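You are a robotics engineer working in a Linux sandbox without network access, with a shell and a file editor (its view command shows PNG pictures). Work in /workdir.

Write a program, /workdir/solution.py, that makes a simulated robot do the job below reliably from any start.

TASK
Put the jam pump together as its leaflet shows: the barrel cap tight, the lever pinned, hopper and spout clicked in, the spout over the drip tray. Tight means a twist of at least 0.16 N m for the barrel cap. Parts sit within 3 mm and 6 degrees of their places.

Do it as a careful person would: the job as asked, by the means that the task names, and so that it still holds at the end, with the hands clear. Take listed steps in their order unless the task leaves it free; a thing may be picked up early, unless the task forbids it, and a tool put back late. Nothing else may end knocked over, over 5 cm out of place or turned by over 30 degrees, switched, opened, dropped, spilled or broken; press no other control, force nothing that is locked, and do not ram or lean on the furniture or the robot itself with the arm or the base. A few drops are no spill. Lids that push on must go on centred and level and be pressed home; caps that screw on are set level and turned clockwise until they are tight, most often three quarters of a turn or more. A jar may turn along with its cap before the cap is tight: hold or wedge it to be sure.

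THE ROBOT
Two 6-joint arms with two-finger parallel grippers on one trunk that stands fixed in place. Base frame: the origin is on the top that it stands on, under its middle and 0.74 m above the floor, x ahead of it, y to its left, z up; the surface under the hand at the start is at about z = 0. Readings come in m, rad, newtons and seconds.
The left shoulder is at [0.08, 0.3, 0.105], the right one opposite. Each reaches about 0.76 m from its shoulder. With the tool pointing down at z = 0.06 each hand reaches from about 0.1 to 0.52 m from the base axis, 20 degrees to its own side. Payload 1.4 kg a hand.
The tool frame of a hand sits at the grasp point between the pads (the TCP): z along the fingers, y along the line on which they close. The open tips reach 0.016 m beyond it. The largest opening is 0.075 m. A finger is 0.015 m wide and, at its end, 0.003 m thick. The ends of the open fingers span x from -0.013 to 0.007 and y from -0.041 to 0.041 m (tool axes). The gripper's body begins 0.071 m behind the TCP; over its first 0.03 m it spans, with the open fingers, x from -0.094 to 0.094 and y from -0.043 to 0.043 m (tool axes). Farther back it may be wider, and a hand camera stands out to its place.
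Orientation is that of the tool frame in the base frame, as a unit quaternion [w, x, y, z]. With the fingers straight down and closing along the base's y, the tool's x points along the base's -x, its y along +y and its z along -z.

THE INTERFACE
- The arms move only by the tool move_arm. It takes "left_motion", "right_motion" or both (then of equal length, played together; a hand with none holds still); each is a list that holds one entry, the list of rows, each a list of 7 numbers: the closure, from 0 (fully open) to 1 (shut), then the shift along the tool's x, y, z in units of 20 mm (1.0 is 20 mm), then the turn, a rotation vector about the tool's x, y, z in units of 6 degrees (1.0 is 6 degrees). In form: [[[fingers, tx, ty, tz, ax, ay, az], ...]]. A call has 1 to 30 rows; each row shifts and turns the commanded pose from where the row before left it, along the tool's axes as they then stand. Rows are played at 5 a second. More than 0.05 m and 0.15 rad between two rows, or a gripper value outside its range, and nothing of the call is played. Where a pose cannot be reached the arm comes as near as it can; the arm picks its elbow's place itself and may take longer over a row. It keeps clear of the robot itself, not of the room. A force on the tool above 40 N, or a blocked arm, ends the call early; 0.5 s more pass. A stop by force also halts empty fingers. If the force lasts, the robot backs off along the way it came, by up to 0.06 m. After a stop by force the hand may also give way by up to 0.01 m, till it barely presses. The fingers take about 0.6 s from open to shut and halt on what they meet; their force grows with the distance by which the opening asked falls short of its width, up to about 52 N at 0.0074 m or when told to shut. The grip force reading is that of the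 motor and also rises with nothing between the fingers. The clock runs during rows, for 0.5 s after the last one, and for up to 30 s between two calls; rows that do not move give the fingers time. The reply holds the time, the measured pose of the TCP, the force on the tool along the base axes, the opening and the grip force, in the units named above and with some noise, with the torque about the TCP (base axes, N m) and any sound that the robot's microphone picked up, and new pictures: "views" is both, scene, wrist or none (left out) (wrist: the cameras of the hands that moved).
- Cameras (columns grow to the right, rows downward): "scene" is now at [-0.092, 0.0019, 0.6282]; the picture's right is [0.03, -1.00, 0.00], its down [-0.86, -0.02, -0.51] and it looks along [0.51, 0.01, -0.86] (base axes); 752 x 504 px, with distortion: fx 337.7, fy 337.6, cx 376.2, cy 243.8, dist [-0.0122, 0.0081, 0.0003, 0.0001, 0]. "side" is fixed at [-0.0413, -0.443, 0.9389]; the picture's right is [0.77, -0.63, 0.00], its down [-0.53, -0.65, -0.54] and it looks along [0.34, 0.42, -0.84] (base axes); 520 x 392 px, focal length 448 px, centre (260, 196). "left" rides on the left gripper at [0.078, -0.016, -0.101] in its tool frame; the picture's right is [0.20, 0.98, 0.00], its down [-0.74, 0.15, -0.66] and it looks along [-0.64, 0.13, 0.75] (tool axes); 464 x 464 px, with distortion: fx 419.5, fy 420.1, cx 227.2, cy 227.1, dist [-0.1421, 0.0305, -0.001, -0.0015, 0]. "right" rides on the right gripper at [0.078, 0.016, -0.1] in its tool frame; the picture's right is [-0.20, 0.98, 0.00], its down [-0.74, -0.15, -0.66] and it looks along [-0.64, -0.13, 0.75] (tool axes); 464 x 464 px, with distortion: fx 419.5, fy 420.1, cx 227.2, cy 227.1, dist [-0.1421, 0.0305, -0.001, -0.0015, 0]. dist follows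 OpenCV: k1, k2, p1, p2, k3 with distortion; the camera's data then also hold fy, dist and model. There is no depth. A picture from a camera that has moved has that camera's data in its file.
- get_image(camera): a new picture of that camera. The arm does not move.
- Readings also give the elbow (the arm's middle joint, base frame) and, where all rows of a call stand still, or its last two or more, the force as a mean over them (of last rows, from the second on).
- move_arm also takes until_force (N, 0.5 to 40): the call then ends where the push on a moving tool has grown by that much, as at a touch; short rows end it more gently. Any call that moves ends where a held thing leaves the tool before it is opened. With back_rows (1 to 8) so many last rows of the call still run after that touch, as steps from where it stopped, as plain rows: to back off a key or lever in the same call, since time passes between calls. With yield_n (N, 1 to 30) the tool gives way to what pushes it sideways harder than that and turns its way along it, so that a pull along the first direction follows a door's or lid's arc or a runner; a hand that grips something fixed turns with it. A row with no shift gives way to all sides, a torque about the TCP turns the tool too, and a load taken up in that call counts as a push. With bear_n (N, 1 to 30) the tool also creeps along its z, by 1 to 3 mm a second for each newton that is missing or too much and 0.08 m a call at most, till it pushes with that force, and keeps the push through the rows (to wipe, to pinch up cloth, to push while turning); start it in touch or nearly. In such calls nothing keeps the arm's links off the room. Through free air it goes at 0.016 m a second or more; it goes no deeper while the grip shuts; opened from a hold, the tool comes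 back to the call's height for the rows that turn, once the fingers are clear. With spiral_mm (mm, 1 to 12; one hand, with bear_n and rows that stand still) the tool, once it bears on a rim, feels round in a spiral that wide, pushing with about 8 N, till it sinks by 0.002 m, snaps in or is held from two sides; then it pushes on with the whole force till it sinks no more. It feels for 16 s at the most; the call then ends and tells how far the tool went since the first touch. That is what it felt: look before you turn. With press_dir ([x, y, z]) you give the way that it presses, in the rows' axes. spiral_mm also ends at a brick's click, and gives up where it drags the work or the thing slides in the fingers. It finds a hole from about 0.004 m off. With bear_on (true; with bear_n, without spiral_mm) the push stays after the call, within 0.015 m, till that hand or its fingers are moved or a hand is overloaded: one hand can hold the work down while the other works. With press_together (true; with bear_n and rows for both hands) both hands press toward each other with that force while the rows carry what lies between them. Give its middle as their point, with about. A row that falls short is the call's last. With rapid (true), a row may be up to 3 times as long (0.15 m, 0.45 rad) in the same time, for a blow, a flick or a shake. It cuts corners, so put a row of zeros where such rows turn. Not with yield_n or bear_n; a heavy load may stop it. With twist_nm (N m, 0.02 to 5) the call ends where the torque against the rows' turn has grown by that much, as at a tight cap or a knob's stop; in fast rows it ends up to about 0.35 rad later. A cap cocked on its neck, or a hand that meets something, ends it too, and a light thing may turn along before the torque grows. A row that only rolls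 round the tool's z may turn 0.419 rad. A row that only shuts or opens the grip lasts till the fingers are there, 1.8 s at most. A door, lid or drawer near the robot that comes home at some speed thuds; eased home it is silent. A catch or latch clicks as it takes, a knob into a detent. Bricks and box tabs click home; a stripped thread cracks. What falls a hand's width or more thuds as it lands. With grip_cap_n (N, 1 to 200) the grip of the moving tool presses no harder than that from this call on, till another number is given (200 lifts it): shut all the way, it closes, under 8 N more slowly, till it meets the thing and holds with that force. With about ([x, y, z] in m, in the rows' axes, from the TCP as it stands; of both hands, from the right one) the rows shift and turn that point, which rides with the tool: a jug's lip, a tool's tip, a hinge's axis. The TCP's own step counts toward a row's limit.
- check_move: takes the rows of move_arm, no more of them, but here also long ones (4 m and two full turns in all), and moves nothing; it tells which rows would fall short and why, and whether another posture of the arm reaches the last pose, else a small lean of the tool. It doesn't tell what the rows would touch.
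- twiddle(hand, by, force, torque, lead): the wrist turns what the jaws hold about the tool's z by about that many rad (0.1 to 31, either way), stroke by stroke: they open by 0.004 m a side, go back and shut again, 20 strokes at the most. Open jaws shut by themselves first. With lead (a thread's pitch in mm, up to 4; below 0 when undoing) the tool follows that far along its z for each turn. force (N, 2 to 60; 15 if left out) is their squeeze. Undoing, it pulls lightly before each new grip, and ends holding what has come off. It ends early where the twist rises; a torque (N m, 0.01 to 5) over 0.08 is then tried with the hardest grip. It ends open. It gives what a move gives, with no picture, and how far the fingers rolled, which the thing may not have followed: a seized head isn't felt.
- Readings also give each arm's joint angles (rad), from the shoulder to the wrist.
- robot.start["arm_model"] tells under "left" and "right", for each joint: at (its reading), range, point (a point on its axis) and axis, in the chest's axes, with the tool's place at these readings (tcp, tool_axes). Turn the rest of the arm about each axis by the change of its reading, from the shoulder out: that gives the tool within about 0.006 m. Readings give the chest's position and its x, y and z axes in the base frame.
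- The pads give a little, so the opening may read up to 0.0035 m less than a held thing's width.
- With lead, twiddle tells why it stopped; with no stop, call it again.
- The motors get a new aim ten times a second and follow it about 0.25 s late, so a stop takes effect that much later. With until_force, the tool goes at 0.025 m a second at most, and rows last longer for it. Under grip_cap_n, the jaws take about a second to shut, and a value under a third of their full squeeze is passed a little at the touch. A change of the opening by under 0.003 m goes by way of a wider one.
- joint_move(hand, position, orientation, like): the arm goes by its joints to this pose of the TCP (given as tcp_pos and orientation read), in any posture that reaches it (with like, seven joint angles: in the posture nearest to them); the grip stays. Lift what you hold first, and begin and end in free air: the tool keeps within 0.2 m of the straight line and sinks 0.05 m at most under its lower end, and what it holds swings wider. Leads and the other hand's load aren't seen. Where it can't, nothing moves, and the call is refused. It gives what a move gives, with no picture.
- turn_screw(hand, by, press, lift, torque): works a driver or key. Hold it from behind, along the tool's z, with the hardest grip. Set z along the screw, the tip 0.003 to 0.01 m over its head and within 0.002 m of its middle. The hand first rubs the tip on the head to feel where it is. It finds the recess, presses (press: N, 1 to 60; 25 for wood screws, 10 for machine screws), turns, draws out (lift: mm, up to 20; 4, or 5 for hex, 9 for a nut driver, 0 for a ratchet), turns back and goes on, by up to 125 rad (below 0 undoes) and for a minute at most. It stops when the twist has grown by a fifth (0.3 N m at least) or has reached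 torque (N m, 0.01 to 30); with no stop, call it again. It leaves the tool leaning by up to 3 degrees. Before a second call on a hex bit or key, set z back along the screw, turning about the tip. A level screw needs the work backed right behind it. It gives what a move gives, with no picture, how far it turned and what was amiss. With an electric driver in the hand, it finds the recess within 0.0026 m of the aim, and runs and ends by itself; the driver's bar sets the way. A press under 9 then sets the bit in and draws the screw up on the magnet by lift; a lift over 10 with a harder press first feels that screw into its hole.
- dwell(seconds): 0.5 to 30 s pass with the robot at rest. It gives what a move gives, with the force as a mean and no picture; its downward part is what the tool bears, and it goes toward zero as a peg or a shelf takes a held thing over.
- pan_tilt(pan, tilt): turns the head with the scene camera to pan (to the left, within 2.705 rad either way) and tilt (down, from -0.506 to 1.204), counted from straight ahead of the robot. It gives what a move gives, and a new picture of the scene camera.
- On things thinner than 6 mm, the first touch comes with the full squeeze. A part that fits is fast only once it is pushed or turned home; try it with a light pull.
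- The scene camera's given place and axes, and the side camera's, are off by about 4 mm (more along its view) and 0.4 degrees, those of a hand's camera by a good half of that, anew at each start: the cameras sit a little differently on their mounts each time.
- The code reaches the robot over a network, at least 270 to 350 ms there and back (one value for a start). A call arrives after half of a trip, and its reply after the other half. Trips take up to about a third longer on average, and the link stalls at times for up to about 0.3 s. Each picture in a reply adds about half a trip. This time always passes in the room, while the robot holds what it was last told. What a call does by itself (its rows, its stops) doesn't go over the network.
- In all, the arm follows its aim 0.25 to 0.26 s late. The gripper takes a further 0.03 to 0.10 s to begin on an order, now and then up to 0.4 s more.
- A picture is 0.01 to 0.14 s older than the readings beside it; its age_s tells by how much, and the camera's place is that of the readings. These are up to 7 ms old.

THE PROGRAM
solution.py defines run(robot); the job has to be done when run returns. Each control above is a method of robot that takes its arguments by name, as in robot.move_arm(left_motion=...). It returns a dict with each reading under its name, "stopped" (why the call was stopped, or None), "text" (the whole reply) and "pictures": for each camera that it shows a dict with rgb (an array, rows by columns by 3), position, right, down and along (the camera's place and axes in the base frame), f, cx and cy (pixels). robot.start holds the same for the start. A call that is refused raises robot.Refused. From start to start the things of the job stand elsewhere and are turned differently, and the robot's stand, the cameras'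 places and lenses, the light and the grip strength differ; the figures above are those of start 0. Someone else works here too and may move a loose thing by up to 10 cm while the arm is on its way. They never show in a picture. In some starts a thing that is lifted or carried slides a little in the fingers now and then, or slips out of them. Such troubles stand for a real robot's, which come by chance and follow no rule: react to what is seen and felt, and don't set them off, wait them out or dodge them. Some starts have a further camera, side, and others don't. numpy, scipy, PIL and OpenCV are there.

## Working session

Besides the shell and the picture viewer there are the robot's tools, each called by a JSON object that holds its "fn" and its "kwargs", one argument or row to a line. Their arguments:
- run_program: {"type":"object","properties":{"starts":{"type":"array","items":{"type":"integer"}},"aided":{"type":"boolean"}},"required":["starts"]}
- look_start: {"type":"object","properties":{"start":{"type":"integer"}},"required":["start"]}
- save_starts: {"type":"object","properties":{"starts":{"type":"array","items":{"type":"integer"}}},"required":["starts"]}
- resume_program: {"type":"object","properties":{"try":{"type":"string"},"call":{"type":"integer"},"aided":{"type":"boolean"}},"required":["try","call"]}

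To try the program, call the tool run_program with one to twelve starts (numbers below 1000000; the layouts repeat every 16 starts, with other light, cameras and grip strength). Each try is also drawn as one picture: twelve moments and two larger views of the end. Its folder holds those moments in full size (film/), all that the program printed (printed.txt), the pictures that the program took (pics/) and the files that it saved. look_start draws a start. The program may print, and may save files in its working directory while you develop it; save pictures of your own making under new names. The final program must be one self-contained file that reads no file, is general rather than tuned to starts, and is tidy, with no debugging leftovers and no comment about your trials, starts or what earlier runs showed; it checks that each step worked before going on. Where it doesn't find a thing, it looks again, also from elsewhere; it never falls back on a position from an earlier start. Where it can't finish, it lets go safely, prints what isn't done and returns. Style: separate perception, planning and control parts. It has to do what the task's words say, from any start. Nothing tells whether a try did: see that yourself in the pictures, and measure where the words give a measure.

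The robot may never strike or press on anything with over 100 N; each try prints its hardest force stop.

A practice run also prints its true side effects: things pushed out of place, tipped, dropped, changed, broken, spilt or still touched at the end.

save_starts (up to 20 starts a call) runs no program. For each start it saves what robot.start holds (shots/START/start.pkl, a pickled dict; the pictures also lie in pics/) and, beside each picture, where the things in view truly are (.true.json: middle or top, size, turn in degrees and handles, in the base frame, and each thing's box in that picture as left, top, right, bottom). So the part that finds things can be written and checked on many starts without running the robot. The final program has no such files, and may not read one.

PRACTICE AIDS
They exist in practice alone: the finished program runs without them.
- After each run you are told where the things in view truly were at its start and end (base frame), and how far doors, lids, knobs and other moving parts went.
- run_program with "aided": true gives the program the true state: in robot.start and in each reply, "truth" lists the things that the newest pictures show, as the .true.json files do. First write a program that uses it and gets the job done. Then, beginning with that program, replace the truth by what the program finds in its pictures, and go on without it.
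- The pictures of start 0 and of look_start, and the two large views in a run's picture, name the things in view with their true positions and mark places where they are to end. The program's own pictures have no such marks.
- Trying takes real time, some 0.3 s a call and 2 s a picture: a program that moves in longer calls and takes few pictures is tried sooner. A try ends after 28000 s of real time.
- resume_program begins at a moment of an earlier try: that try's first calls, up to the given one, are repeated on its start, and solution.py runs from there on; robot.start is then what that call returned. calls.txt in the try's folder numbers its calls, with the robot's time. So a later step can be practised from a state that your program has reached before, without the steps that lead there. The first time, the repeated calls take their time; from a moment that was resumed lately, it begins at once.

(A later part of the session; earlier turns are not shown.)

```bash
cd /workdir; cat src/36_finding.py
```

```text
# ======================================================================================
# Perception, part 4: finding things anywhere on the table by their colours and outlines
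# ======================================================================================

TINTS = {"red": (1.1, 0.1), "blue": (-0.8, 0.9), "gold": (0.16, -0.85), "grey": (-0.19, 0.25)}  # log R/G, B/G less wood's
# The score at which a sighting is as likely true as false, from afar and from close by, and how far above that it is
# sure, or worth a second look.
LIKELY = {"base": (1.15, 1.15), "lid": (1.2, 1.1), "hopper": (1.0, 0.95), "lever": (1.25, 1.1), "tray": (1.22, 1.13),
          "cap": (1.2, 1.1), "piston": (1.2, 1.1), "spout": (1.25, 0.95), "pin": (1.3, 1.25), "cage": (1.2, 1.1),
          "ball": (1.55, 1.3)}
SURE, DOUBTFUL = 0.15, -0.35
BY_SIZE = ("lid", "hopper", "lever", "tray", "cap", "piston", "spout", "pin", "cage", "ball")
WORK_AREA = np.array([(-0.42, -0.55), (0.33, 0.75)])  # round the pump
CLOSE = 0.42


def lying_spread(name, frame, shift, angle):
    """Covariance, in its own axes, of a thing that may have moved on the table by so many mm and degrees."""
    upright = name in ROUND_AXIS and abs(frame[2, 2]) > 0.99
    level = adjoint(pose(rotation=frame[:3, :3].T))
    wobble = spread(0.01, 0.001) if frame[2, 2] > 0.99 else spread(0.7, np.array([2.0, 2.0, 0.01 if name in ROUND_AXIS else 2]))
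    return level @ on_table(shift, 0.01 if upright else angle) @ level.T + wobble


def paint(picture, shape, placed, margin=0):
    """A canvas round the shape, with the number of the patch at each pixel counted from 1, and the canvas's corner."""
    hulls = [picture.project(apply(placed, corners)) for _, corners in shape.patches]
    pixels = np.concatenate(hulls)
    corner = np.floor(pixels.min(0)).astype(int) - margin
    canvas = np.zeros((np.ceil(pixels.max(0)).astype(int) + margin + 1 - corner)[::-1], np.uint8)
    for number, hull in enumerate(hulls, 1):
        cv2.fillConvexPoly(canvas, cv2.convexHull(np.rint(8 * (hull - corner)).astype(np.int32)), number, shift=3)
    return canvas, corner


def pixels_of(canvas, corner):
    return np.argwhere(canvas)[:, ::-1] + corner


def grown(mask, size):
    return cv2.dilate(mask.astype(np.uint8), cv2.getStructuringElement(cv2.MORPH_ELLIPSE, (2 * size + 1,) * 2)) > 0


@dataclasses.dataclass
class Sighting:
    name: str
    frame: np.ndarray
    score: float
    eye: np.ndarray
    chance: float = 1.0

    @property
    def merit(self):
        return self.score - LIKELY[self.name][int(self.is_close)]

    @property
    def middle(self):
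        return apply(self.frame, np.mean(SHAPES[self.name].bounds, 0))

    @property
    def is_close(self):
        return np.linalg.norm(self.eye - self.middle) < CLOSE

    def agrees(self, other):
        return self.name == other.name and np.linalg.norm(self.middle - other.middle) < 0.02


class Search:
    """One picture made ready for finding things: what is known is masked, the rest is sorted by colour."""

    def __init__(self, picture, camera, area, known):
        self.whole, self.picture, self.camera, self.back = picture, copy.copy(picture), camera, inv(camera)
        self.known = []
        grid = np.moveaxis(np.mgrid[:picture.height, :picture.width][::-1], 0, -1)
        self.ground = self.at_height(grid.reshape(-1, 2), 0.0).reshape(*grid.shape[:2], 3)
        self.on_table = ((self.ground[..., :2] > area[0]) & (self.ground[..., :2] < area[1])).all(-1)
        for shape, frame in known:
            self.cover(shape, frame)
        self.maps = self._colour_maps()

    def at_height(self, pixels, height):
        rays = self.picture.rays(pixels) @ self.camera[:3, :3].T
        return self.camera[:3, 3] + rays * (self.camera[2, 3] - height) / np.maximum(-rays[:, 2:], 1e-3)

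    def cover(self, shape, frame):
        """Masks a thing whose place is known."""
        canvas = np.zeros(self.picture.blocked.shape, np.uint8)
        for _, corners in shape.patches:
            local = apply(self.back @ frame, corners)
            ends = np.concatenate([local + share * (local[:, None] - local) for share in np.linspace(0, 0.5, 6)])
            ends = ends.reshape(-1, 3)[ends.reshape(-1, 3)[:, 2] > 0.12]
            if len(ends):
                cv2.fillConvexPoly(canvas, cv2.convexHull(np.rint(self.picture.project(ends)).astype(np.int32)), 1)
        self.picture.blocked = self.picture.blocked | grown(canvas, 2)
        self.picture.forget_edges()
        self.known.append((shape, self.back @ frame))

    def _hidden(self, points, margin):
        """For each known thing, which of the points (in the camera's axes) lie behind it."""
        return [shape.hides(apply(inv(placed), points), inv(placed)[:3, 3], margin) for shape, placed in self.known]

    @property
    def open_table(self):
        return self.on_table & ~self.picture.blocked

    def _colour_maps(self):
        """For each colour, how much each pixel has of it, judged against the wood near by."""
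        red, green, blue = np.moveaxis(cv2.GaussianBlur(np.log(self.picture.rgb + np.float32(8)), (0, 0), 0.6), -1, 0)
        tint = np.dstack([red - green, blue - green, green])
        usual = self.open_table & (np.abs(tint[..., :2] - (0.21, -0.34)) < 0.2).all(-1)
        tint -= np.median(tint[usual], 0) if usual.sum() > 500 else (0.21, -0.34, 4.8)
        wood = (usual & (np.linalg.norm(tint[..., :2], axis=-1) < 0.13)).astype(np.float32)[..., None]
        tint -= cv2.GaussianBlur(tint * wood, (0, 0), 15) / (cv2.GaussianBlur(wood, (0, 0), 15)[..., None] + 0.05)
        maps = {}
        for colour, usual in TINTS.items():
            share = tint[..., :2] @ usual / np.dot(usual, usual)
            aside = np.linalg.norm(tint[..., :2] - share[..., None] * usual, axis=-1)
            maps[colour] = np.clip((share - 0.22) / 0.33, 0, 1) * np.clip(2 - aside / (0.04 + 0.25 * np.abs(share) * np.hypot(*usual)), 0, 1)
        maps["grey"] *= 1 - maps["blue"]
        maps["black"] = np.clip((-tint[..., 2] - 0.6) / 0.5, 0, 1) * (1 - maps["blue"]) * (1 - maps["red"])
        return {colour: np.pad(plane.astype(np.float32), MAP_BORDER) for colour, plane in maps.items()}

    def blobs(self, colours):
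        """The pixels of each patch of these colours on the open table."""
        inner = (slice(MAP_BORDER, -MAP_BORDER),) * 2
        mask = (np.max([self.maps[colour][inner] for colour in colours], 0) > 0.6) & self.open_table
        labels, _ = ndimage.label(grown(mask, 2))
        return [pixels_of((labels[box] == k) & mask[box], (box[1].start, box[0].start))
                for k, box in enumerate(ndimage.find_objects(labels), 1)]

    def _colours(self, shape, placed, reach=0):
        """How well the colours agree, for each shift by up to reach pixels, and the share of the shape in view."""
        margin = max(3, int(0.005 * self.picture.focal[0] / placed[2, 3]))
        canvas, corner = paint(self.picture, shape, placed, margin)
        outside, scores, weights = ~grown(canvas, 1), [np.full((2 * reach + 1,) * 2, 0.4)], [0.5]
        for colour in {colour for colour, _ in shape.patches} - {None}:
            mask = np.isin(canvas, [k for k, (own, _) in enumerate(shape.patches, 1) if own == colour])
            inside, round_it = (pixels_of(part, corner) for part in (mask, grown(mask, margin) & outside))
            inside, round_it = (part[self.picture.shows(part, 0)] for part in (inside, round_it))
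            scores.append(slide_over(lambda _: self.maps[colour], inside, reach, 60)
                          - 1.5 * slide_over(lambda _: self.maps[colour], round_it, reach, 60))
            weights.append(math.sqrt(len(inside)))
        return np.average(scores, 0, weights), self.picture.shows(pixels_of(canvas, corner), 0).mean()

    def judge(self, name, frame, shift=3.0, angle=6.0):
        """Fits a thing near a pose on the table, and scores its edges and colours; None if too little of it shows."""
        shape, placed = SHAPES[name], self.back @ frame
        if placed[2, 3] < 0.03 or self._colours(shape, placed)[1] < 0.3:
            return None
        others = [(*known, MM) for known, hidden in zip(self.known, self._hidden(apply(placed, shape.cloud), 5 * MM)) if hidden.any()]
        fit = locate(self.whole, shape, placed, lying_spread(name, frame, shift, angle), others)
        if fit is None:
            return None
        points = apply(fit.placed, shape.cloud)
        shown = self.whole.shows(self.whole.project(points), 0) & ~np.any(self._hidden(points, -MM), 0)
        colours, on_wood = self._colours(shape, fit.placed)
        score = 1.4 * fit.support + 0.6 * colours.item() - max(0.0, 0.92 - shown.mean()) - 0.2 * max(0.0, 0.9 - on_wood)
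        return Sighting(name, self.camera @ fit.placed, score, self.camera[:3, 3])

    def _guesses(self, name, rests):
        """Scores and poses from sliding the thing, in each of its turns, over each blob of its colour and size."""
        shape, found = SHAPES[name], []
        colour = max((colour for colour, _ in shape.patches if colour), key=lambda c: c != "grey" and c != "black")
        corners = np.concatenate([corners for own, corners in shape.patches if own == colour])
        size = np.linalg.norm(np.ptp(corners, axis=0))
        for blob in self.blobs({colour, "black"} if name in ("lever", "hopper") else {colour}):
            centre, extent = (blob.min(0) + blob.max(0)) / 2, np.ptp(blob, axis=0).max() + 1
            scale = self.picture.focal[0] / apply(self.back, self.at_height(centre, 0.0))[0, 2]
            if not 0.12 * size < extent / scale < 2 * size + 0.1 or len(blob) < 0.004 * (size * scale) ** 2 + 3:
                continue
            reach = min(MAP_BORDER, int(max(extent / 2, 0.55 * size * scale - extent / 2)) + 3)
            for rest in rests:
                count = 1 if name in ROUND_AXIS and abs(rest[2, 2]) > 0.99 else 36 if size > 0.1 else 24
                for yaw in np.arange(count // 2 if name == "tray" else count) * 2 * math.pi / count:
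                    frame = turn(EZ, yaw) @ rest
                    middle = apply(frame, corners.mean(0))
                    frame = shifted(frame, self.at_height(centre, middle[2])[0] - middle)
                    bonus, _ = self._colours(shape, self.back @ frame, reach)
                    for score, placed in best_shifts(self.picture, shape, self.back @ frame, reach, count=1, bonus=bonus):
                        moved = apply(self.camera @ placed, corners.mean(0))
                        pixel = self.picture.project(apply(self.back, moved))
                        found.append((score, shifted(frame, self.at_height(pixel, middle[2])[0] - apply(frame, corners.mean(0)))))
        return sorted(found, key=lambda guess: -guess[0])

    def sightings(self, name, toppled=False):
        """The likeliest poses of a thing in this picture, best first."""
        tried = []
        for _, frame in self._guesses(name, [pose()] + (TOPPLED[name] if toppled else [])):
            if len(tried) < 6 and all(gap(frame, other)[0] > 0.015 or gap(frame, other)[1] > 0.4 for other in tried):
                tried.append(frame)
        return sorted(filter(None, (self.judge(name, frame) for frame in tried)), key=lambda seen: -seen.score)

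    def clutter(self):
        """Boxes round whatever else lies on the open table, the higher the larger it is."""
        inner = (slice(MAP_BORDER, -MAP_BORDER),) * 2
        mask = (np.max([plane[inner] for plane in self.maps.values()], 0) > 0.6) & self.open_table
        labels, count = ndimage.label(grown(~grown(~mask, 2), 2))
        for k in range(1, count + 1):
            middle, size, angle = cv2.minAreaRect(self.ground[labels == k][:, :2].astype(np.float32) / MM)
            if min(size) > 15:
                shape = Shape()
                shape.box(-size[0] / 2, size[0] / 2, -size[1] / 2, size[1] / 2, 0, np.clip(0.4 * min(size), 12, 65))
                yield shape, flat_pose(*np.multiply(middle, MM), angle * DEG)


class Finder:
    """Finds the parts that the belief lacks, and keeps book on where they may still be."""

    def __init__(self, belief, tracker):
        self.belief, self.tracker = belief, tracker
        self.area, self.cells, self.chances = np.array([(-0.2, -0.8), (0.75, 0.8)]), None, None
        self.leads, self.upset, self.has_new_loss = [], set(), False

    @property
    def missing(self):
        return [name for name in BY_SIZE if name not in self.belief.parents]

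    def search(self, picture):
        return Search(picture, self.belief.where(picture.camera), self.area, self._solids())

    def _adopt(self, picture, sighting):
        name, frame = sighting.name, sighting.frame
        if tilt_of(frame) < 10 * DEG:
            frame = flat_pose(*frame[:2, 3], yaw_of(frame))
        self.belief.put(name, None, frame, lying_spread(name, frame, 8, 8))
        self.tracker.follow(picture, name, least_points=10, least_support=0.3)
        self.leads = [lead for lead in self.leads if lead.name != name and np.linalg.norm(lead.middle - sighting.middle) > 0.02]

    def find_base(self, picture):
        """Looks for the pump's base, and for the leaflet that stands behind it; returns whether the base shows."""
        seen = self.search(picture).sightings("base")
        if not seen or seen[0].merit < SURE:
            return False
        self._adopt(picture, seen[0])
        middle = self.belief.where("base")[:2, 3]
        self.belief.put("leaflet", None, flat_pose(*middle + (0.155, 0.03), 0), on_table(40, 3))
        self.area = middle + WORK_AREA
        self.cells = np.array([(x, y, 0.008) for x in np.arange(*self.area[:, 0], 0.025) for y in np.arange(*self.area[:, 1], 0.025)])
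        self.cells = self.cells[np.min([np.linalg.norm(self.cells - arm_root(hand), axis=1) for hand in HANDS], 0) < 0.68]
        self._expect_near(np.r_[middle, 0], 0.35)
        return True

    def _expect_near(self, place, radius):
        self.chances = 0.01 + np.exp(-0.5 * (np.linalg.norm(self.cells - place, axis=1) / radius) ** 2)

    def lose(self, name):
        """The part is no longer where it was believed to be; it may have fallen over."""
        if name in self.belief.parents:
            self._expect_near(self.belief.where(name)[:3, 3] * (1, 1, 0), 0.1)
        self.belief.forget(name)
        self.upset.add(name)
        self.leads, self.has_new_loss = [], True

    def check(self, picture):
        """Loses each loose part that the picture does not show where it lay."""
        for name in BY_SIZE:
            if self.belief.parents.get(name, "lost") is None and self.tracker.misses(picture, name):
                self.lose(name)

    def _convinces(self, seen):
        """One clear view is enough, or two fair ones from different places; an upset part needs a close one."""
        if not seen.is_close:
            return seen.merit > SURE and seen.name not in self.upset
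        others = [lead.merit for lead in self.leads if lead.agrees(seen) and np.linalg.norm(lead.eye - seen.eye) > 0.05]
        return seen.merit > SURE or any(seen.merit + other > 0 for other in others)

    def scan(self, picture):
        """Looks for all missing parts in a picture."""
        search = self.search(picture)
        points, _ = self.targets()
        clarity = self.clarity(picture, search.camera, points)
        self.chances *= 1 - 0.9 * np.minimum(3 * clarity[:len(self.cells)], 1)
        for lead, share in zip(self.leads, clarity[len(self.cells):]):
            lead.chance *= 1 - 0.9 * share
        for name in self.missing:
            seen = search.sightings(name, name in self.upset)
            seen += filter(None, [search.judge(name, lead.frame, 6, 10) for lead in self.leads if lead.name == name][:4])
            seen = sorted((each for each in seen if each.merit > DOUBTFUL), key=lambda each: -each.score)
            if seen and self._convinces(seen[0]):
                self._adopt(picture, seen[0])
                search.cover(SHAPES[name], self.belief.where(name))
                continue
            for each in seen[:2]:
                repeats = sum(lead.is_close for lead in self.leads if lead.agrees(each))
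                each.chance = 30 * math.exp(6 * min(each.merit, 0.3)) * 0.15 ** repeats
                self.leads = sorted(self.leads + [each], key=lambda lead: -lead.score)

    def targets(self):
        """The places where a missing part may be, and their chances."""
        free = np.ones(len(self.cells), bool)
        for shape, frame in self._solids():
            free &= shape.distance(apply(inv(frame), self.cells)) > 0.008
        return np.vstack([self.cells] + [lead.middle for lead in self.leads]), \
            np.r_[self.chances * free, [lead.chance for lead in self.leads]]

    def _solids(self, but=None):
        things = [(SHAPES[name], self.belief.where(name)) for name in self.belief.things() if name != but]
        walls = [(SURROUNDINGS, self.belief.where("leaflet"))] if "leaflet" in self.belief.parents else []
        return [(STAND, pose())] + things + walls

    def clarity(self, picture, camera, points, but=None, margin=0.008):
        """How well, from 0 to 1, such a picture shows each point when the camera is at that pose."""
        local = apply(inv(camera), points)
        shown = (local[:, 2] > 0.1) & picture.shows(picture.project(local), 30)
        for shape, frame in self._solids(but):
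            back = inv(frame)
            shown[shown] = ~shape.hides(apply(back, points[shown]), apply(back, camera[:3, 3]), margin)
        distance = np.linalg.norm(local, axis=1)
        return shown * np.minimum(0.33 * camera[2, 3] / distance ** 2, 1)

    def focus(self):
        """The place round which a missing part is likeliest."""
        points, chances = self.targets()
        return points[(np.exp(-0.5 * (cdist(points, points) / 0.05) ** 2) @ chances * (chances > 0) + chances).argmax()]

    def give_up_on(self, place):
        self.chances[np.linalg.norm(self.cells - place, axis=1) < 0.05] *= 0.3
        for lead in self.leads:
            lead.chance *= 0.3 if np.linalg.norm(lead.middle - place) < 0.05 else 1.0

    def shows_ball(self, picture):
        """Whether the red of the ball shows in the pump's neck."""
        search = Search(picture, self.belief.where(picture.camera), self.area, [])
        x, y = np.rint(picture.project(apply(search.back @ self.belief.where("base"), np.r_[NECK, 74] * MM))).astype(int) + MAP_BORDER
        return (search.maps["red"][y - 12:y + 13, x - 12:x + 13] > 0.6).sum() > 40
```

```bash
cd /workdir; cat src/44_planner.py
```

```text
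# ======================================================================================
# Planning, part 3: choosing hands, grasps, resting places and views
# ======================================================================================

def lines(tools, direction, distances):
    """Poses (tools, distances, 4, 4) that lie so far along a direction from each tool pose."""
    out = np.repeat(tools[:, None], len(distances), 1)
    out[..., :3, 3] += np.outer(distances, direction)
    return out


def leaned(tools, lean, opening):
    """The tool poses tipped sideways about the fingertips, and raised so that the lower tip is as high as before."""
    out = tools.copy()
    for tool, result in zip(tools, out) if lean else ():
        tips = pose(apply(tool, 0.011 * EZ))
        result[:] = tips @ turn(unit(np.cross(tool[:3, 1], EZ)), lean) @ inv(tips) @ tool
        result[2, 3] += max(0.0, opening / 2 * abs(math.sin(lean)) - MM)
    return out


def together(first, second):
    """The rating of two moves that both have to work."""
    worse = np.minimum(first, second)
    return worse + 0.08 * np.where(worse > 0, np.maximum(first, second), 0)


@dataclasses.dataclass
class Move:
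    """One hand takes a part, unless it holds it already, and carries it to the pump or to a resting place."""
    step: Step
    rating: float = -9.0
    hand: str = None
    turn: np.ndarray = None     # the turn of the part's frame in which the grasp is given
    grasp: np.ndarray = None
    opening: float = 0.0
    lean: float = 0.0
    rest: np.ndarray = None
    meeting: np.ndarray = None  # where the other hand holds the part out
    carries: bool = True

    def tool(self, lying):
        return leaned((lying @ self.turn @ self.grasp)[None], self.lean, self.opening)[0]


class GraspRater:
    """Rates ways of taking and placing a part with one hand; a rating above 0 is feasible, above 1 easy."""

    LEAST = np.array([0.0005, 0.006, 0.014])
    AMPLE = np.array([0.008, 0.026, 0.035])

    def __init__(self, room, step):
        self.room, self.step = room, step

    def rate(self, line, opening):
        q = self.room.model.joints(line)
        rating = np.full(len(line), -9.0)
        margin = (joint_margin(q).min(1) - 0.06) / 0.3
        able = margin > 0
        if able.any():
            gaps = self.room.clearances(q[able].reshape(-1, 6), opening, skip=(self.step.name,), low=True)
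            gaps = gaps.reshape(able.sum(), -1, 3).min(1)
            shares = np.minimum(np.c_[(gaps - self.LEAST) / (self.AMPLE - self.LEAST), margin[able]], 1)
            ease = shares.mean(1) - 0.15 * np.abs(q[able, 0, 4:]).sum(1) - 0.5 * np.abs(line[able, 0, 2, 2] + 0.92)
            rating[able] = shares.min(1) * (1 + 0.5 * np.maximum(ease, 0))
        return rating

    def widest(self, tool, away):
        """The widest opening with which the hand can let go at a pose and draw away."""
        line = lines(tool[None], away, (0, 0.3, 0.6))
        openings = () if self.step.hollow else np.linspace(self.step.wide, self.step.loose, 3, endpoint=False)
        return next((opening for opening in openings if self.rate(line, opening)[0] > 0.3), self.step.loose)

    def _best(self, frame, turns, grasp, purpose, rate):
        """For each of the part's grasps, or for the given one, its best rating over the part's turns, and that turn."""
        tools, worths = map(np.array, zip(*(self.step.grasps if grasp is None else [(grasp, (1, 1))])))
        ratings = rate((frame @ turns[None] @ tools[:, None]).reshape(-1, 4, 4)).reshape(len(tools), -1)
        return np.minimum(ratings.max(1), ratings.max(1) * worths[:, purpose]), turns[ratings.argmax(1)]

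    def picks(self, lying, opening, lean=0.0, grasp=None):
        return self._best(lying, self.step.turns, grasp, 0, lambda tools: self.rate(
            lines(leaned(tools, lean, opening), EZ, (0, 0.015, 0.03, STANDOFF)), opening))

    def places(self, base, grasp=None):
        step = self.step
        back = step.hollow + np.array([0, 0.3, 0.6, 1.0]) * (step.entry + 0.03)
        return self._best(base @ step.goal, step.goal_turns, grasp, 1, lambda tools: self.rate(
            lines(tools, -base[:3, :3] @ step.way, back), step.loose))


def hand_gaps(holder, holder_opening, tools, opening):
    """The room between a hand that holds a part and another at each of these poses, on their ways in and out."""
    def room(shape, shape_poses, spheres_opening, sphere_poses):
        centres = arm_spheres("left", np.tile(np.eye(4), (7, 1, 1)), spheres_opening)[:HAND_END]
        relative = np.linalg.inv(shape_poses) @ sphere_poses
        points = centres @ relative[..., :3, :3].swapaxes(-1, -2) + relative[..., None, :3, 3]
        gaps = shape.distance(points.reshape(-1, 3)).reshape(len(tools), -1, HAND_END) - SPHERE_RADII[:HAND_END]
        return (gaps - 0.008 * (np.arange(HAND_END) >= FINGERS_END)).min((1, 2))

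    takers = lines(tools, EZ, (0, 0.02, STANDOFF, 0))
    holders = np.array([holder, holder, holder, holder @ pose(-0.025 * EZ)])
    return np.minimum(room(gripper_shape(holder_opening), holders, opening, takers),
                      room(gripper_shape(opening), takers, holder_opening, holders))


class Planner:
    """Decides on the next move toward a step, from what is believed about the room."""

    def __init__(self, belief):
        self.belief, self.clutter, self.floor, self.random = belief, [], 0.0, np.random.default_rng(0)

    def room(self, hand, without=(), other_posture=None):
        room = Room(self.belief, hand, self.clutter, self.floor, other_posture)
        for name in without:
            room.bodies.pop(name, None)
        return room

    def rater(self, hand, step, without=()):
        return GraspRater(self.room(hand, without, PARKED), step)

    def _places(self, step):
        return {hand: self.rater(hand, step, (step.name,)).places(self.belief.where("base"))[0] for hand in HANDS}

    def _takes(self, step, without=()):
        """Rows of each grasp's rating and turn, with hand, opening and lean; awkward ones only where needed."""
        holder, count = self.belief.parents[step.name], len(step.grasps)
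        if holder in HANDS:
            return [(np.r_[np.full(count - 1, -9.0), 1.5], np.tile(np.eye(4), (count, 1, 1)), holder, 0.0, 0.0)]
        lying, out, narrow = self.belief.where(step.name), [], step.width + 0.014
        for opening, lean, worth in ((step.wide, 0, 1.0), (narrow, 0, 0.8), (narrow, 9, 0.7), (narrow, -9, 0.7)):
            if not out or max(row[0].max() for row in out) < worth:
                for hand in HANDS:
                    ratings, turns = self.rater(hand, step, without).picks(lying, opening, lean * DEG)
                    out.append((np.minimum(ratings, worth * ratings), turns, hand, opening, lean * DEG))
        return sorted(out, key=lambda row: -row[0].max())

    @staticmethod
    def _choose(step, takes, onward, rest=None):
        """The best of the takes, given for each hand how well each grasp serves afterwards."""
        best = Move(step)
        for ratings, turns, hand, opening, lean in takes:
            ratings = together(ratings, onward[hand])
            k = ratings.argmax()
            if ratings[k] > best.rating:
                best = Move(step, ratings[k], hand, turns[k], step.grasps[k][0], opening, lean, rest)
        return best

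    def resting_places(self, step, hand, away_from=None):
        """Free spots on the table, the roomiest and handiest first; the top-heavy spout rests in its socket."""
        if step.name == "spout":
            yield from (self.belief.where("base") @ rest for rest in SPOUT_RESTS)
            return
        room = self.room(hand, (step.name, "other arm", "other hand"))
        spots = np.array([(x, y, 0.012) for x in np.arange(0.13, 0.48, 0.02) for y in np.arange(-0.56, 0.57, 0.02)])
        low, high = SHAPES[step.name].bounds
        free = room.distance(spots) - min(0.04, (high - low)[:2].min() / 2)
        reach = np.array([np.linalg.norm(spots - arm_root(h), axis=1) for h in (hand, OTHER[hand])])
        score = np.minimum(free, 0.06) - 0.3 * np.abs(reach[0] - 0.32) - 0.1 * np.abs(reach[1] - 0.32)
        if away_from is not None:
            score -= np.linalg.norm(spots - away_from, axis=1) < 0.2
        middle = pose(-(low + high) / 2 * (1, 1, 0))
        for _ in range(8):
            x, y, _ = spot = spots[score.argmax()]
            score[np.linalg.norm(spots - spot, axis=1) < 0.06] = -9
            for yaw in np.arange(1 if len(step.turns) > 2 else 12 // len(step.turns)) * math.pi / 6:
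                frame = flat_pose(x, y, yaw) @ middle
                if room.distance(apply(frame, SHAPES[step.name].cloud)).min() > 0.022:
                    yield frame

    def _by_way_of_rest(self, step, takes, away_from=None):
        """The best move to a resting place from which the part can go to the pump, if need be by a second one."""
        raters, best, rests = [self.rater(hand, step, (step.name,)) for hand in HANDS], Move(step), []
        places = np.array(list(self._places(step).values()))

        def option(rest, there, onward):
            move = self._choose(step, takes, dict(zip(HANDS, there)), rest)
            move.rating = float(together(move.rating, onward))
            return max(best, move, key=lambda choice: choice.rating)

        for rest in self.resting_places(step, takes[0][2], away_from):
            there = np.array([rater.picks(rest, step.wide)[0] for rater in raters])
            rests.append((rest, there, together(there, places).max()))
            best = option(*rests[-1])
            if best.rating > min(takes[0][0].max(), 1.2) + 0.1:
                break
        for rest, there, _ in rests if best.rating < 0.15 else ():
            best = option(rest, there, 0.5 * max(min(together(there, then).max(), onward) for _, then, onward in rests))
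        return best

    def _handover(self, step, giver, hold, width):
        """The best way for the other hand to take over a part that the giver holds with the grasp hold."""
        taker, giver_model = OTHER[giver], self.belief.arm(giver)
        turns, grasps_, onward = map(np.array, zip(*((spin, grasp, max(rating, 0.4 * worth[0])) for spin in step.turns[::2]
                                                    for (grasp, worth), rating in zip(step.grasps, self._places(step)[taker]))))
        ratings = np.minimum(onward, (hand_gaps(hold, width + 0.012, turns @ grasps_, step.wide) - 0.002) / 0.012)
        kept = np.argsort(-ratings * self.random.uniform(0.7, 1, len(ratings)))[:30]
        middles = self.random.uniform((0.16, -0.16, 0.16), (0.42, 0.16, 0.36), (6000, 3))
        tools = np.tile(np.eye(4), (len(middles), 1, 1))
        tools[:, :3, :3], tools[:, :3, 3] = Rotation.random(len(middles), self.random).as_matrix(), middles
        q = giver_model.joints(tools)
        fine = (joint_margin(q) > 0.25) & (joint_margin(giver_model.joints(tools @ pose(-STANDOFF * EZ))) > 0.15)
        fine[fine] = (self.room(giver, (step.name,), PARKED).clearances(q[fine], width) > (0.07, 0.04, 0.03)).all(1)
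        meetings, q = tools[fine] @ inv(hold), q[fine]
        margins = joint_margin(self.belief.arm(taker).joints(meetings[:, None] @ (turns @ grasps_)[kept]))
        promise = np.minimum(margins / 0.4, ratings[kept]) + 0.2 * np.minimum(margins, 0.6) - meetings[:, None, 2, 3]
        best = Move(step)
        for m in np.argsort(-promise.max(1))[:25]:
            k = kept[promise[m].argmax()]
            rater = GraspRater(self.room(taker, (step.name, "other hand"), q[m]), step)
            line = lines((meetings[m] @ turns[k] @ grasps_[k])[None], meetings[m][:3, 2], (0, STANDOFF / 2, STANDOFF))
            rating = float(together(rater.rate(line, step.wide)[0], ratings[k])) - 0.3 * meetings[m][2, 3]
            if rating > best.rating:
                best = Move(step, rating, taker, turns[k], grasps_[k], step.wide, meeting=meetings[m], carries=False)
        return best

    def _pinch(self, step, without=()):
        """The best pinch of a toppled part from which the other hand can take it over."""
        options, best = [], Move(step)
        for pinch in pinch_steps(step, self.belief.where(step.name)):
            for ratings, turns, hand, opening, lean in self._takes(pinch, without):
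                options += [Move(pinch, ratings[k], hand, turns[k], pinch.grasps[k][0], opening, lean, carries=False)
                            for k in np.argsort(-ratings)[:3] if ratings[k] > 0]
        for move in sorted(options, key=lambda option: -option.rating)[:8]:
            if move.rating > best.rating + 0.2:
                move.rating = min(move.rating, self._handover(step, move.hand, move.grasp, move.step.width).rating)
                best = max(best, move, key=lambda choice: choice.rating)
        return best

    def _as_held(self, step):
        """The step with the present grasp as the last of its grasps, if a hand holds the part."""
        if self.belief.parents[step.name] not in HANDS:
            return step
        return dataclasses.replace(step, grasps=step.grasps + [(inv(self.belief.local(step.name)), (1, 1))])

    def _is_toppled(self, name):
        return name != "ball" and self.belief.parents[name] is None and tilt_of(self.belief.where(name)) > 25 * DEG

    def _reach(self, step, without=()):
        """How well the part can be picked up."""
        steps = pinch_steps(step, self.belief.where(step.name)) if self._is_toppled(step.name) else [step]
        return max((self._takes(each, without)[0][0].max() for each in steps), default=-9.0)

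    def _clearing(self, step):
        """A move that takes away a neighbour which keeps the fingers from the part, or None."""
        reach, here = self._reach(step), self.belief.where(step.name)[:3, 3]
        for other in self.belief.things() if reach < 0.25 else ():
            if other in STEP and other not in (step.name, "spout") and self.belief.parents[other] is None \
                    and np.linalg.norm(self.belief.where(other)[:3, 3] - here) < 0.2 and not self._is_toppled(other) \
                    and self._reach(step, (other,)) > max(reach, 0) + 0.25:
                aside = self.put_aside(STEP[other], here)
                if aside.rating > 0.2:
                    return aside
        return None

    def put_aside(self, step, away_from=None):
        step = self._as_held(step)
        return self._by_way_of_rest(step, self._takes(step), away_from)

    def hand_over(self, step):
        giver = self.belief.parents[step.name]
        return self._handover(step, giver, inv(self.belief.local(step.name)), self.belief.openings[giver])

    def next_move(self, step):
        """The part goes straight to the pump if it can, else by way of a rest, or what blocks it is moved."""
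        if self.belief.parents[step.name] is None:
            clearing = self._clearing(step)
            if clearing or self._is_toppled(step.name):
                return clearing or self._pinch(step)
        held = self._as_held(step)
        takes = self._takes(held)
        best = self._choose(held, takes, self._places(held))
        if best.rating < 0.45:
            resting = self._by_way_of_rest(held, takes)
            best = resting if resting.rating > best.rating + 0.25 or best.rating <= 0 else best
        return best

    def views(self, hand, target, nearest, farthest, lowest=0.3):
        """Free postures in which the hand's camera looks at a point from such a distance and at least so steeply."""
        room, cameras = self.room(hand, other_posture=PARKED), []
        heading = math.atan2(*(target - arm_root(hand))[1::-1])
        for distance, elevation, side, roll, nod in self.random.uniform(
                (nearest, lowest, -1.8, -1.2, 0.0), (farthest, 1.5, 1.8, 1.2, 0.25), (1500, 5)):
            axes = rot(EZ * (heading + side)) @ rot(EY * (elevation + math.pi / 2))
            cameras.append(pose(target - distance * axes[:, 2], axes @ rot(EZ * (math.pi / 2 + roll)) @ rot(-EX * nod)))
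        q = room.model.joints(np.array(cameras) @ inv(self.belief.local(hand + " camera")))
        q = q[joint_margin(q) > 0.12]
        return q[(room.clearances(q, FULL_OPENING) > (0.035, 0.04, 0.022)).all(1)] if len(q) else q
```

```bash
cd /workdir; cat src/50_arms.py; cat dev/t_insp.py dev/snaps.py
```

```text
# ======================================================================================
# Control, part 1: moving the soft arms
# ======================================================================================

ROW_SHIFT, ROW_TURN, MOST_ROWS = 0.02, 6 * DEG, 30
READING_ZERO = np.array([0, 0, 0, 0, math.pi / 2, 0])
PLAY = np.array([0.17, 0.25, 0.35, 0.2, 0.2, 0.18]) * DEG


class Trouble(Exception):
    """A move did not go as planned; the step is begun again from a fresh look."""


def joints_of(reply, hand):
    """The joint readings, made finer by the reading of the tool's pose."""
    q = np.delete(reply[hand + "_joint angles"], 2) - READING_ZERO
    frames = link_frames(hand, q)
    axes = Rotation.from_quat(np.roll(reply[hand + "_orientation"], -1)).as_matrix()
    miss = np.r_[reply[hand + "_tcp_pos"] - frames[6, :3, 3], rotvec(axes @ frames[6, :3, :3].T)]
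    jacobian = arm_jacobian(hand, frames, frames[6, :3, 3])
    weighted = jacobian.T * np.repeat([15.0, 1.4], 3) ** 2
    return q + np.linalg.solve(weighted @ jacobian + np.eye(6), weighted @ miss)


def eased(count):
    """Shares of a way that start and end gently."""
    share = np.arange(1, count + 1) / count
    return share - 0.7 * np.sin(2 * math.pi * share) / (2 * math.pi)


class Lag:
    """Learns by how much each joint stays behind its aim: a sag, and a play that depends on the direction."""

    def __init__(self):
        self.mean = np.c_[np.zeros(6), PLAY]
        self.covariance = np.array([np.diag([0.1 * DEG, 0.3 * play]) ** 2 for play in PLAY])

    def lead(self, direction):
        return self.mean[:, 0] + self.mean[:, 1] * direction

    def unload(self):
        self.mean[:, 0], self.covariance[:, 0, 1], self.covariance[:, 1, 0] = 0, 0, 0
        self.covariance[:, 0, 0] = (0.08 * DEG) ** 2

    def unsettle(self, amount):
        self.covariance[:, 0, 0] += amount ** 2

    def learn(self, direction, behind):
        for joint in np.flatnonzero(direction):
            row = np.array([1.0, direction[joint]])
            cross = self.covariance[joint] @ row
            gain = cross / (row @ cross + (0.06 * DEG) ** 2)
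            self.mean[joint] += gain * np.clip(behind[joint] - row @ self.mean[joint], -DEG, DEG)
            self.covariance[joint] -= np.outer(gain, cross)
        self.mean[:, 1] = np.clip(self.mean[:, 1], 0.2 * PLAY, 2.5 * PLAY)
        self.covariance += np.diag([0.03 * DEG, 0.01 * DEG]) ** 2


class Arm:
    """One arm: keeps track of the commanded pose and turns joint aims into rows."""

    def __init__(self, link, hand):
        self.link, self.belief, self.hand = link, link.belief, hand
        self.aim, self.closure, self.lag = self.q.copy(), 0.0, Lag()
        self.least_width = None     # while it holds something: the opening under which that is gone
        self.way_out = None         # while it is in a tight place: the shift that frees it

    @property
    def q(self):
        return self.belief.joints[self.hand]

    @property
    def model(self):
        return self.belief.arm(self.hand)

    @property
    def tool(self):
        return self.belief.where(self.hand)

    @property
    def width(self):
        return self.belief.openings[self.hand]

    @property
    def grips(self):
        return self.least_width is not None and self.width > self.least_width

    @property
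    def twist(self):
        """The torque with which the hand turns something clockwise, seen from above."""
        return self.link.reply[self.hand + "_ft_torque"][2]

    def _steps(self, aims):
        poses = forward(self.hand, np.array([self.aim, *aims]))
        return np.array([log6(inv(a) @ b) for a, b in zip(poses, poses[1:])])

    def play(self, aims, **options):
        """Plays one row for each aim; returns why it stopped early, or None."""
        for first in range(0, len(aims), MOST_ROWS):
            part = aims[first:first + MOST_ROWS]
            steps = self._steps(part) / np.repeat([ROW_SHIFT, ROW_TURN], 3)
            rows = [[self.closure, *map(float, step)] for step in steps]
            reply = self.link.call("move_arm", **{self.hand + "_motion": [rows]}, **options)
            stop = reply["stopped"] or ("out of reach" in reply["text"] and "out of reach")
            self.aim = (self.q if stop else part[-1]).copy()
            if self.least_width is not None and (not self.grips or "left the tool" in reply["text"]):
                self.least_width = None
                raise Trouble(f"the {self.belief.held(self.hand)} slipped out of the {self.hand} hand")
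            if stop:
                return stop
        return None

    def move(self, aims):
        """Plays the aims, with further rows where they lie too far apart."""
        steps, fine = self._steps(aims), []
        for a, b, step in zip([self.aim, *aims], aims, steps):
            count = 1 + int(max(np.linalg.norm(step[:3]) / 0.045, np.linalg.norm(step[3:]) / 0.135))
            fine += list(np.linspace(a, b, count + 1)[1:])
        stop = self.play(fine)
        if stop:
            raise Trouble(f"the {self.hand} arm was stopped: {stop}")

    def follow(self, waypoints):
        for goal in waypoints:
            steps = self._steps(np.linspace(self.aim, goal, 11)[1:])
            size = np.maximum(np.linalg.norm(steps[:, :3], axis=1) / 0.026, np.linalg.norm(steps[:, 3:], axis=1) / 0.08)
            start, end = self.aim, goal + self.lag.lead(0)
            self.move([start + share * (end - start) for share in eased(int(size.sum()) + 2)])
        self.lag.unsettle(0.08 * DEG)

    def anchor(self):
        """Names the aim outright, in free air; the sum of many rows drifts from it by millimetres."""
        tool = forward(self.hand, self.aim)
        with contextlib.suppress(Trouble):
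            self.link.call("joint_move", hand=self.hand, position=tool[:3, 3].tolist(),
                           orientation=np.roll(Rotation.from_matrix(tool[:3, :3]).as_quat(), 1).tolist(),
                           like=np.insert(self.aim + READING_ZERO, 2, 0).tolist())

    def _leads(self, goals):
        """Aims that take the joints through these readings in spite of their play, and each joint's last direction."""
        reached, lead, direction, aims = self.q, self.aim - self.q, np.zeros(6), []
        lead = np.clip(lead, self.lag.lead(-1), self.lag.lead(1))
        for goal in goals:
            moves = np.abs(goal - reached) > 0.045 * DEG
            direction = np.where(moves, np.sign(goal - reached), direction)
            reached, lead = np.where(moves, goal, reached), np.where(moves, self.lag.lead(direction), lead)
            aims.append(reached + lead)
        return aims, direction

    def _joints(self, tools, load=0.0):
        q = self.model.joints(np.array(tools), load)
        if joint_margin(q).min() < 0.01:
            raise Trouble(f"the {self.hand} arm does not reach")
        return q

    def glide(self, tool, step=0.008):
        """Moves the tool along a straight line to a true pose, in free air."""
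        distance, angle = gap(self.tool, tool)
        shares = eased(1 + int(max(distance / step, angle / 0.04)))
        aims, direction = self._leads(self._joints([blend(self.tool, tool, share) for share in shares]))
        before = self.q
        self.move(aims + aims[-1:])
        self.lag.learn(direction * (np.abs(self.q - before) < 6 * DEG), self.aim - self.q)

    def withdraw(self):
        """Leaves a tight place by the way out, tipping the tool outward where the arm would not reach otherwise."""
        if self.way_out is None:
            return
        tool, way, self.way_out = self.tool, self.way_out, None
        across = unit(np.cross(tool[:3, 3] - arm_root(self.hand), EZ))
        for share, angle in itertools.product((1, 0.7, 0.4), np.r_[0:50:5, -5:-25:-5] * DEG):
            end = pose(tool[:3, 3] + share * way, rot(across * angle) @ tool[:3, :3])
            q = self.model.joints(np.array([blend(tool, end, part) for part in np.linspace(0.1, 1, 10)]))
            if joint_margin(q).min() > 0.02:
                self.glide(end, 0.012)
                return

    def miss(self, tool, point, way):
        """How far a point of the tool frame is from where the pose puts it; along way that counts for little."""
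        off = apply(self.tool, point) - apply(tool, point)
        return np.linalg.norm(off - 0.7 * (off @ way) * way)

    def settle(self, tool, point=np.zeros(3), way=np.zeros(3), tolerance=0.5 * MM):
        for tries in range(5):
            if self.miss(tool, point, way) < tolerance * (1 + 0.2 * tries) and gap(self.tool, tool)[1] < 0.01:
                return
            self.glide(tool)

    def _load(self, q, point, force, torque=np.zeros(3)):
        """The joint torques that make the tool push at a point of its frame, and twist."""
        frames = self.model.frames(q)
        return arm_jacobian(self.hand, frames, apply(frames[6], point)).T @ np.r_[force, torque]

    def sweep(self, tools, point, force, **options):
        """Takes the tool through true poses, one a row, pushing all the while; returns why it stopped, or None."""
        goals = self._joints(tools)
        loads = np.array([self._load(q, point, force) for q in goals])
        aims, _ = self._leads(self._joints(tools, -loads))
        return self.play(list(aims + loads / STIFFNESS), **options)

    def bear(self, tool, point, force, torque=np.zeros(3)):
        """Aims at a pose while pushing with a force at a point of the tool frame; returns the pose that it gets to."""
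        load = self._load(self.q, point, force, torque)
        goal = self._joints([tool], -load)[0]
        direction = np.sign(goal - self.q) * (np.abs(goal - self.q) > 0.045 * DEG)
        aim = goal + self.lag.lead(direction) + load / STIFFNESS
        count = 1 + int(np.abs(aim - self.aim).max() / 0.03)
        self.move(list(np.linspace(self.aim, aim, count + 1)[1:]))
        return self.model.tool(self.q, -load)

    def relax(self):
        """Takes the strain out of the arm where it stands."""
        for _ in range(3):
            rest = self.q + self.lag.lead(0)
            if (np.abs(self.aim - rest) < 1.3 * PLAY).all():
                return
            self.move(list(np.linspace(self.aim, rest, 2 + int(np.abs(self.aim - rest).max() / 0.03))[1:]))

    def open(self, width):
        self.closure, self.least_width = float(np.clip(1 - width / FULL_OPENING, 0, 1)), None
        self.play([self.aim] * 2)
        self.lag.unload()

    def shut(self, force, width):
        """Closes the fingers; returns whether they hold something of about that width."""
        self.closure = 1.0
        self.play([self.aim] * 4, grip_cap_n=float(force))
        self.lag.unsettle(0.3 * DEG)
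        if max(width - 0.0045, 0.0008) < self.width < width + 0.003:
            self.least_width = 0.45 * self.width
        return self.grips

    def look(self):
        """A picture from the hand's camera, taken at rest, with the fingers masked."""
        self.play([self.aim], views="wrist")
        picture = Picture(self.link.reply["pictures"][self.hand], self.hand + " camera")
        picture.blocked = gripper_mask(picture, self.belief.local(picture.camera), self.width)
        return picture


class Link:
    """Passes calls on to the robot, hands the readings to the belief and listens for catches."""

    def __init__(self, robot, belief):
        self.robot, self.belief, self.catch = robot, belief, None
        self._take(robot.start)
        self.arms = {hand: Arm(self, hand) for hand in HANDS}

    def _take(self, reply):
        self.reply = reply
        for sound in re.findall(r"snap|click|pop", " ".join(re.findall(r"heard:.*", reply["text"]))):
            self.catch = "open" if sound == "pop" else "shut"
        for hand in HANDS:
            self.belief.read(hand, joints_of(reply, hand))
            self.belief.openings[hand] = reply[hand + "_width"]

    def call(self, control, **arguments):
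        try:
            self._take(getattr(self.robot, control)(**arguments))
        except self.robot.Refused as refusal:
            raise Trouble(f"the robot refused a call: {refusal}") from refusal
        return self.reply


from dev.snaps import *
out=[]; order=[s.name for s in STEPS]
def truepose_of(t): 
    name=t['name']; yaw=t['yaw']*DEG+np.pi/2
    return flat_pose(*t['centre'][:2],yaw)
for run in runs(sys.argv[2])[int(sys.argv[1])::2]:
    for n,h,stack,b,pic,T in snaps(run):
        if 'base' not in b.parents or b.held(h) or b.held(OTHER[h]) or '_close_in' in stack: continue
        p=pic(); p.blocked|=arms_mask(p,b); tr=Tracker(b)
        if not tr.follow(p,'base',least_points=80): continue
        B=truepose_of(T['base']); cam=b.relative(p.camera,'base')[0]
        offs={s.name:(apply(inv(B),T[s.name]['centre'])-middle(s.name,s.home))*1000 for s in STEPS if s.name in T}
        placed=[k for k,s in enumerate(order) if s in offs and np.linalg.norm(offs[s])<25]; top=max(placed,default=-1)
        for k,st in enumerate(STEPS):
            name=st.name
            if name=='ball' or name not in offs or (k>top+1 and name not in('tray','spout','piston','cage')) or (k<top and name in('cage','piston','cap','hopper')): continue
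            keep=(b.parents.get(name,'x'),b.nominal.get(name),b.mean.copy(),b.covariance.copy())
            there=np.linalg.norm(offs[name])<25
            home=st.home if not there or name!='pin' else min(st.goal@st.goal_turns,key=lambda f:gap(f,inv(b.where('base'))@b.where(name))[1])
            b.put(name,'base',home,spread(1,1)); way=np.array(st.way,float)
            shorts=np.arange(-6,19,3)*MM; places=np.array([shifted(home,-s*way) for s in shorts])
            about=adjoint(pose(st.tip))@np.r_[0,0,0,way]*4*DEG; along=np.r_[way,0,0,0]*1.2*MM
            cov=adjoint(pose(st.tip))@spread(0.7,1.2)@adjoint(pose(st.tip)).T+np.outer(about,about)+np.outer(along,along)
            fits=tr.fits_along(p,name,places,cov)
            if fits[2].count>=15:
                dist=np.linalg.norm(apply(cam@home,np.mean(SHAPES[name].bounds,0)))
                out.append((run[-2:],n,name,'inspect' in stack,offs[name],dist,[(f.support,f.count,*st.misfit(inv(cam)@f.placed)) for f in fits]))
            b.mean,b.covariance=keep[2],keep[3]
            if keep[0]=='x': b.forget(name); b.slots.pop(name) if len(b.mean)<=b.slots[name].start else 0
            else: b.parents[name],b.nominal[name]=keep[:2]
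pickle.dump(out,open('/workdir/tmp/insp_%s.pkl'%sys.argv[1],'wb'))
"snaps(run) -> (call, hand, stack, belief, picture, truth so far)"
from dev.scans import *
def snaps(run):
    R={n:r for n,k,a,r in read(run)}; f=open(f'/workdir/runs/{run}/snaps.pkl','rb'); T={}; seen=-1
    while True:
        try: n,h,stack,v=pickle.load(f)
        except EOFError: return
        for m in range(seen+1,n+1):
            for t in R.get(m,{}).get('truth') or []: T[NAME.get(t['name'],t['name'])]=t
        seen=n; b=Belief.__new__(Belief); vars(b).update(v)
        class L:
            def __call__(s,n=n,h=h,b=b):
                p=Picture(R[n]['pictures'][h],h+' camera'); p.blocked=gripper_mask(p,b.local(p.camera),b.openings[h]); return p
        yield n,h,stack,b,L(),dict(T)
def middle(name,F):
    lo,hi=SHAPES[name].bounds; return apply(F,(-.0255,0,.0205) if name=='spout' else (lo+hi)/2)
def runs(pat): return [r.split('/')[-1] for r in sorted(glob.glob('/workdir/runs/'+pat))]
np.set_printoptions(linewidth=200,suppress=True,precision=1)
```

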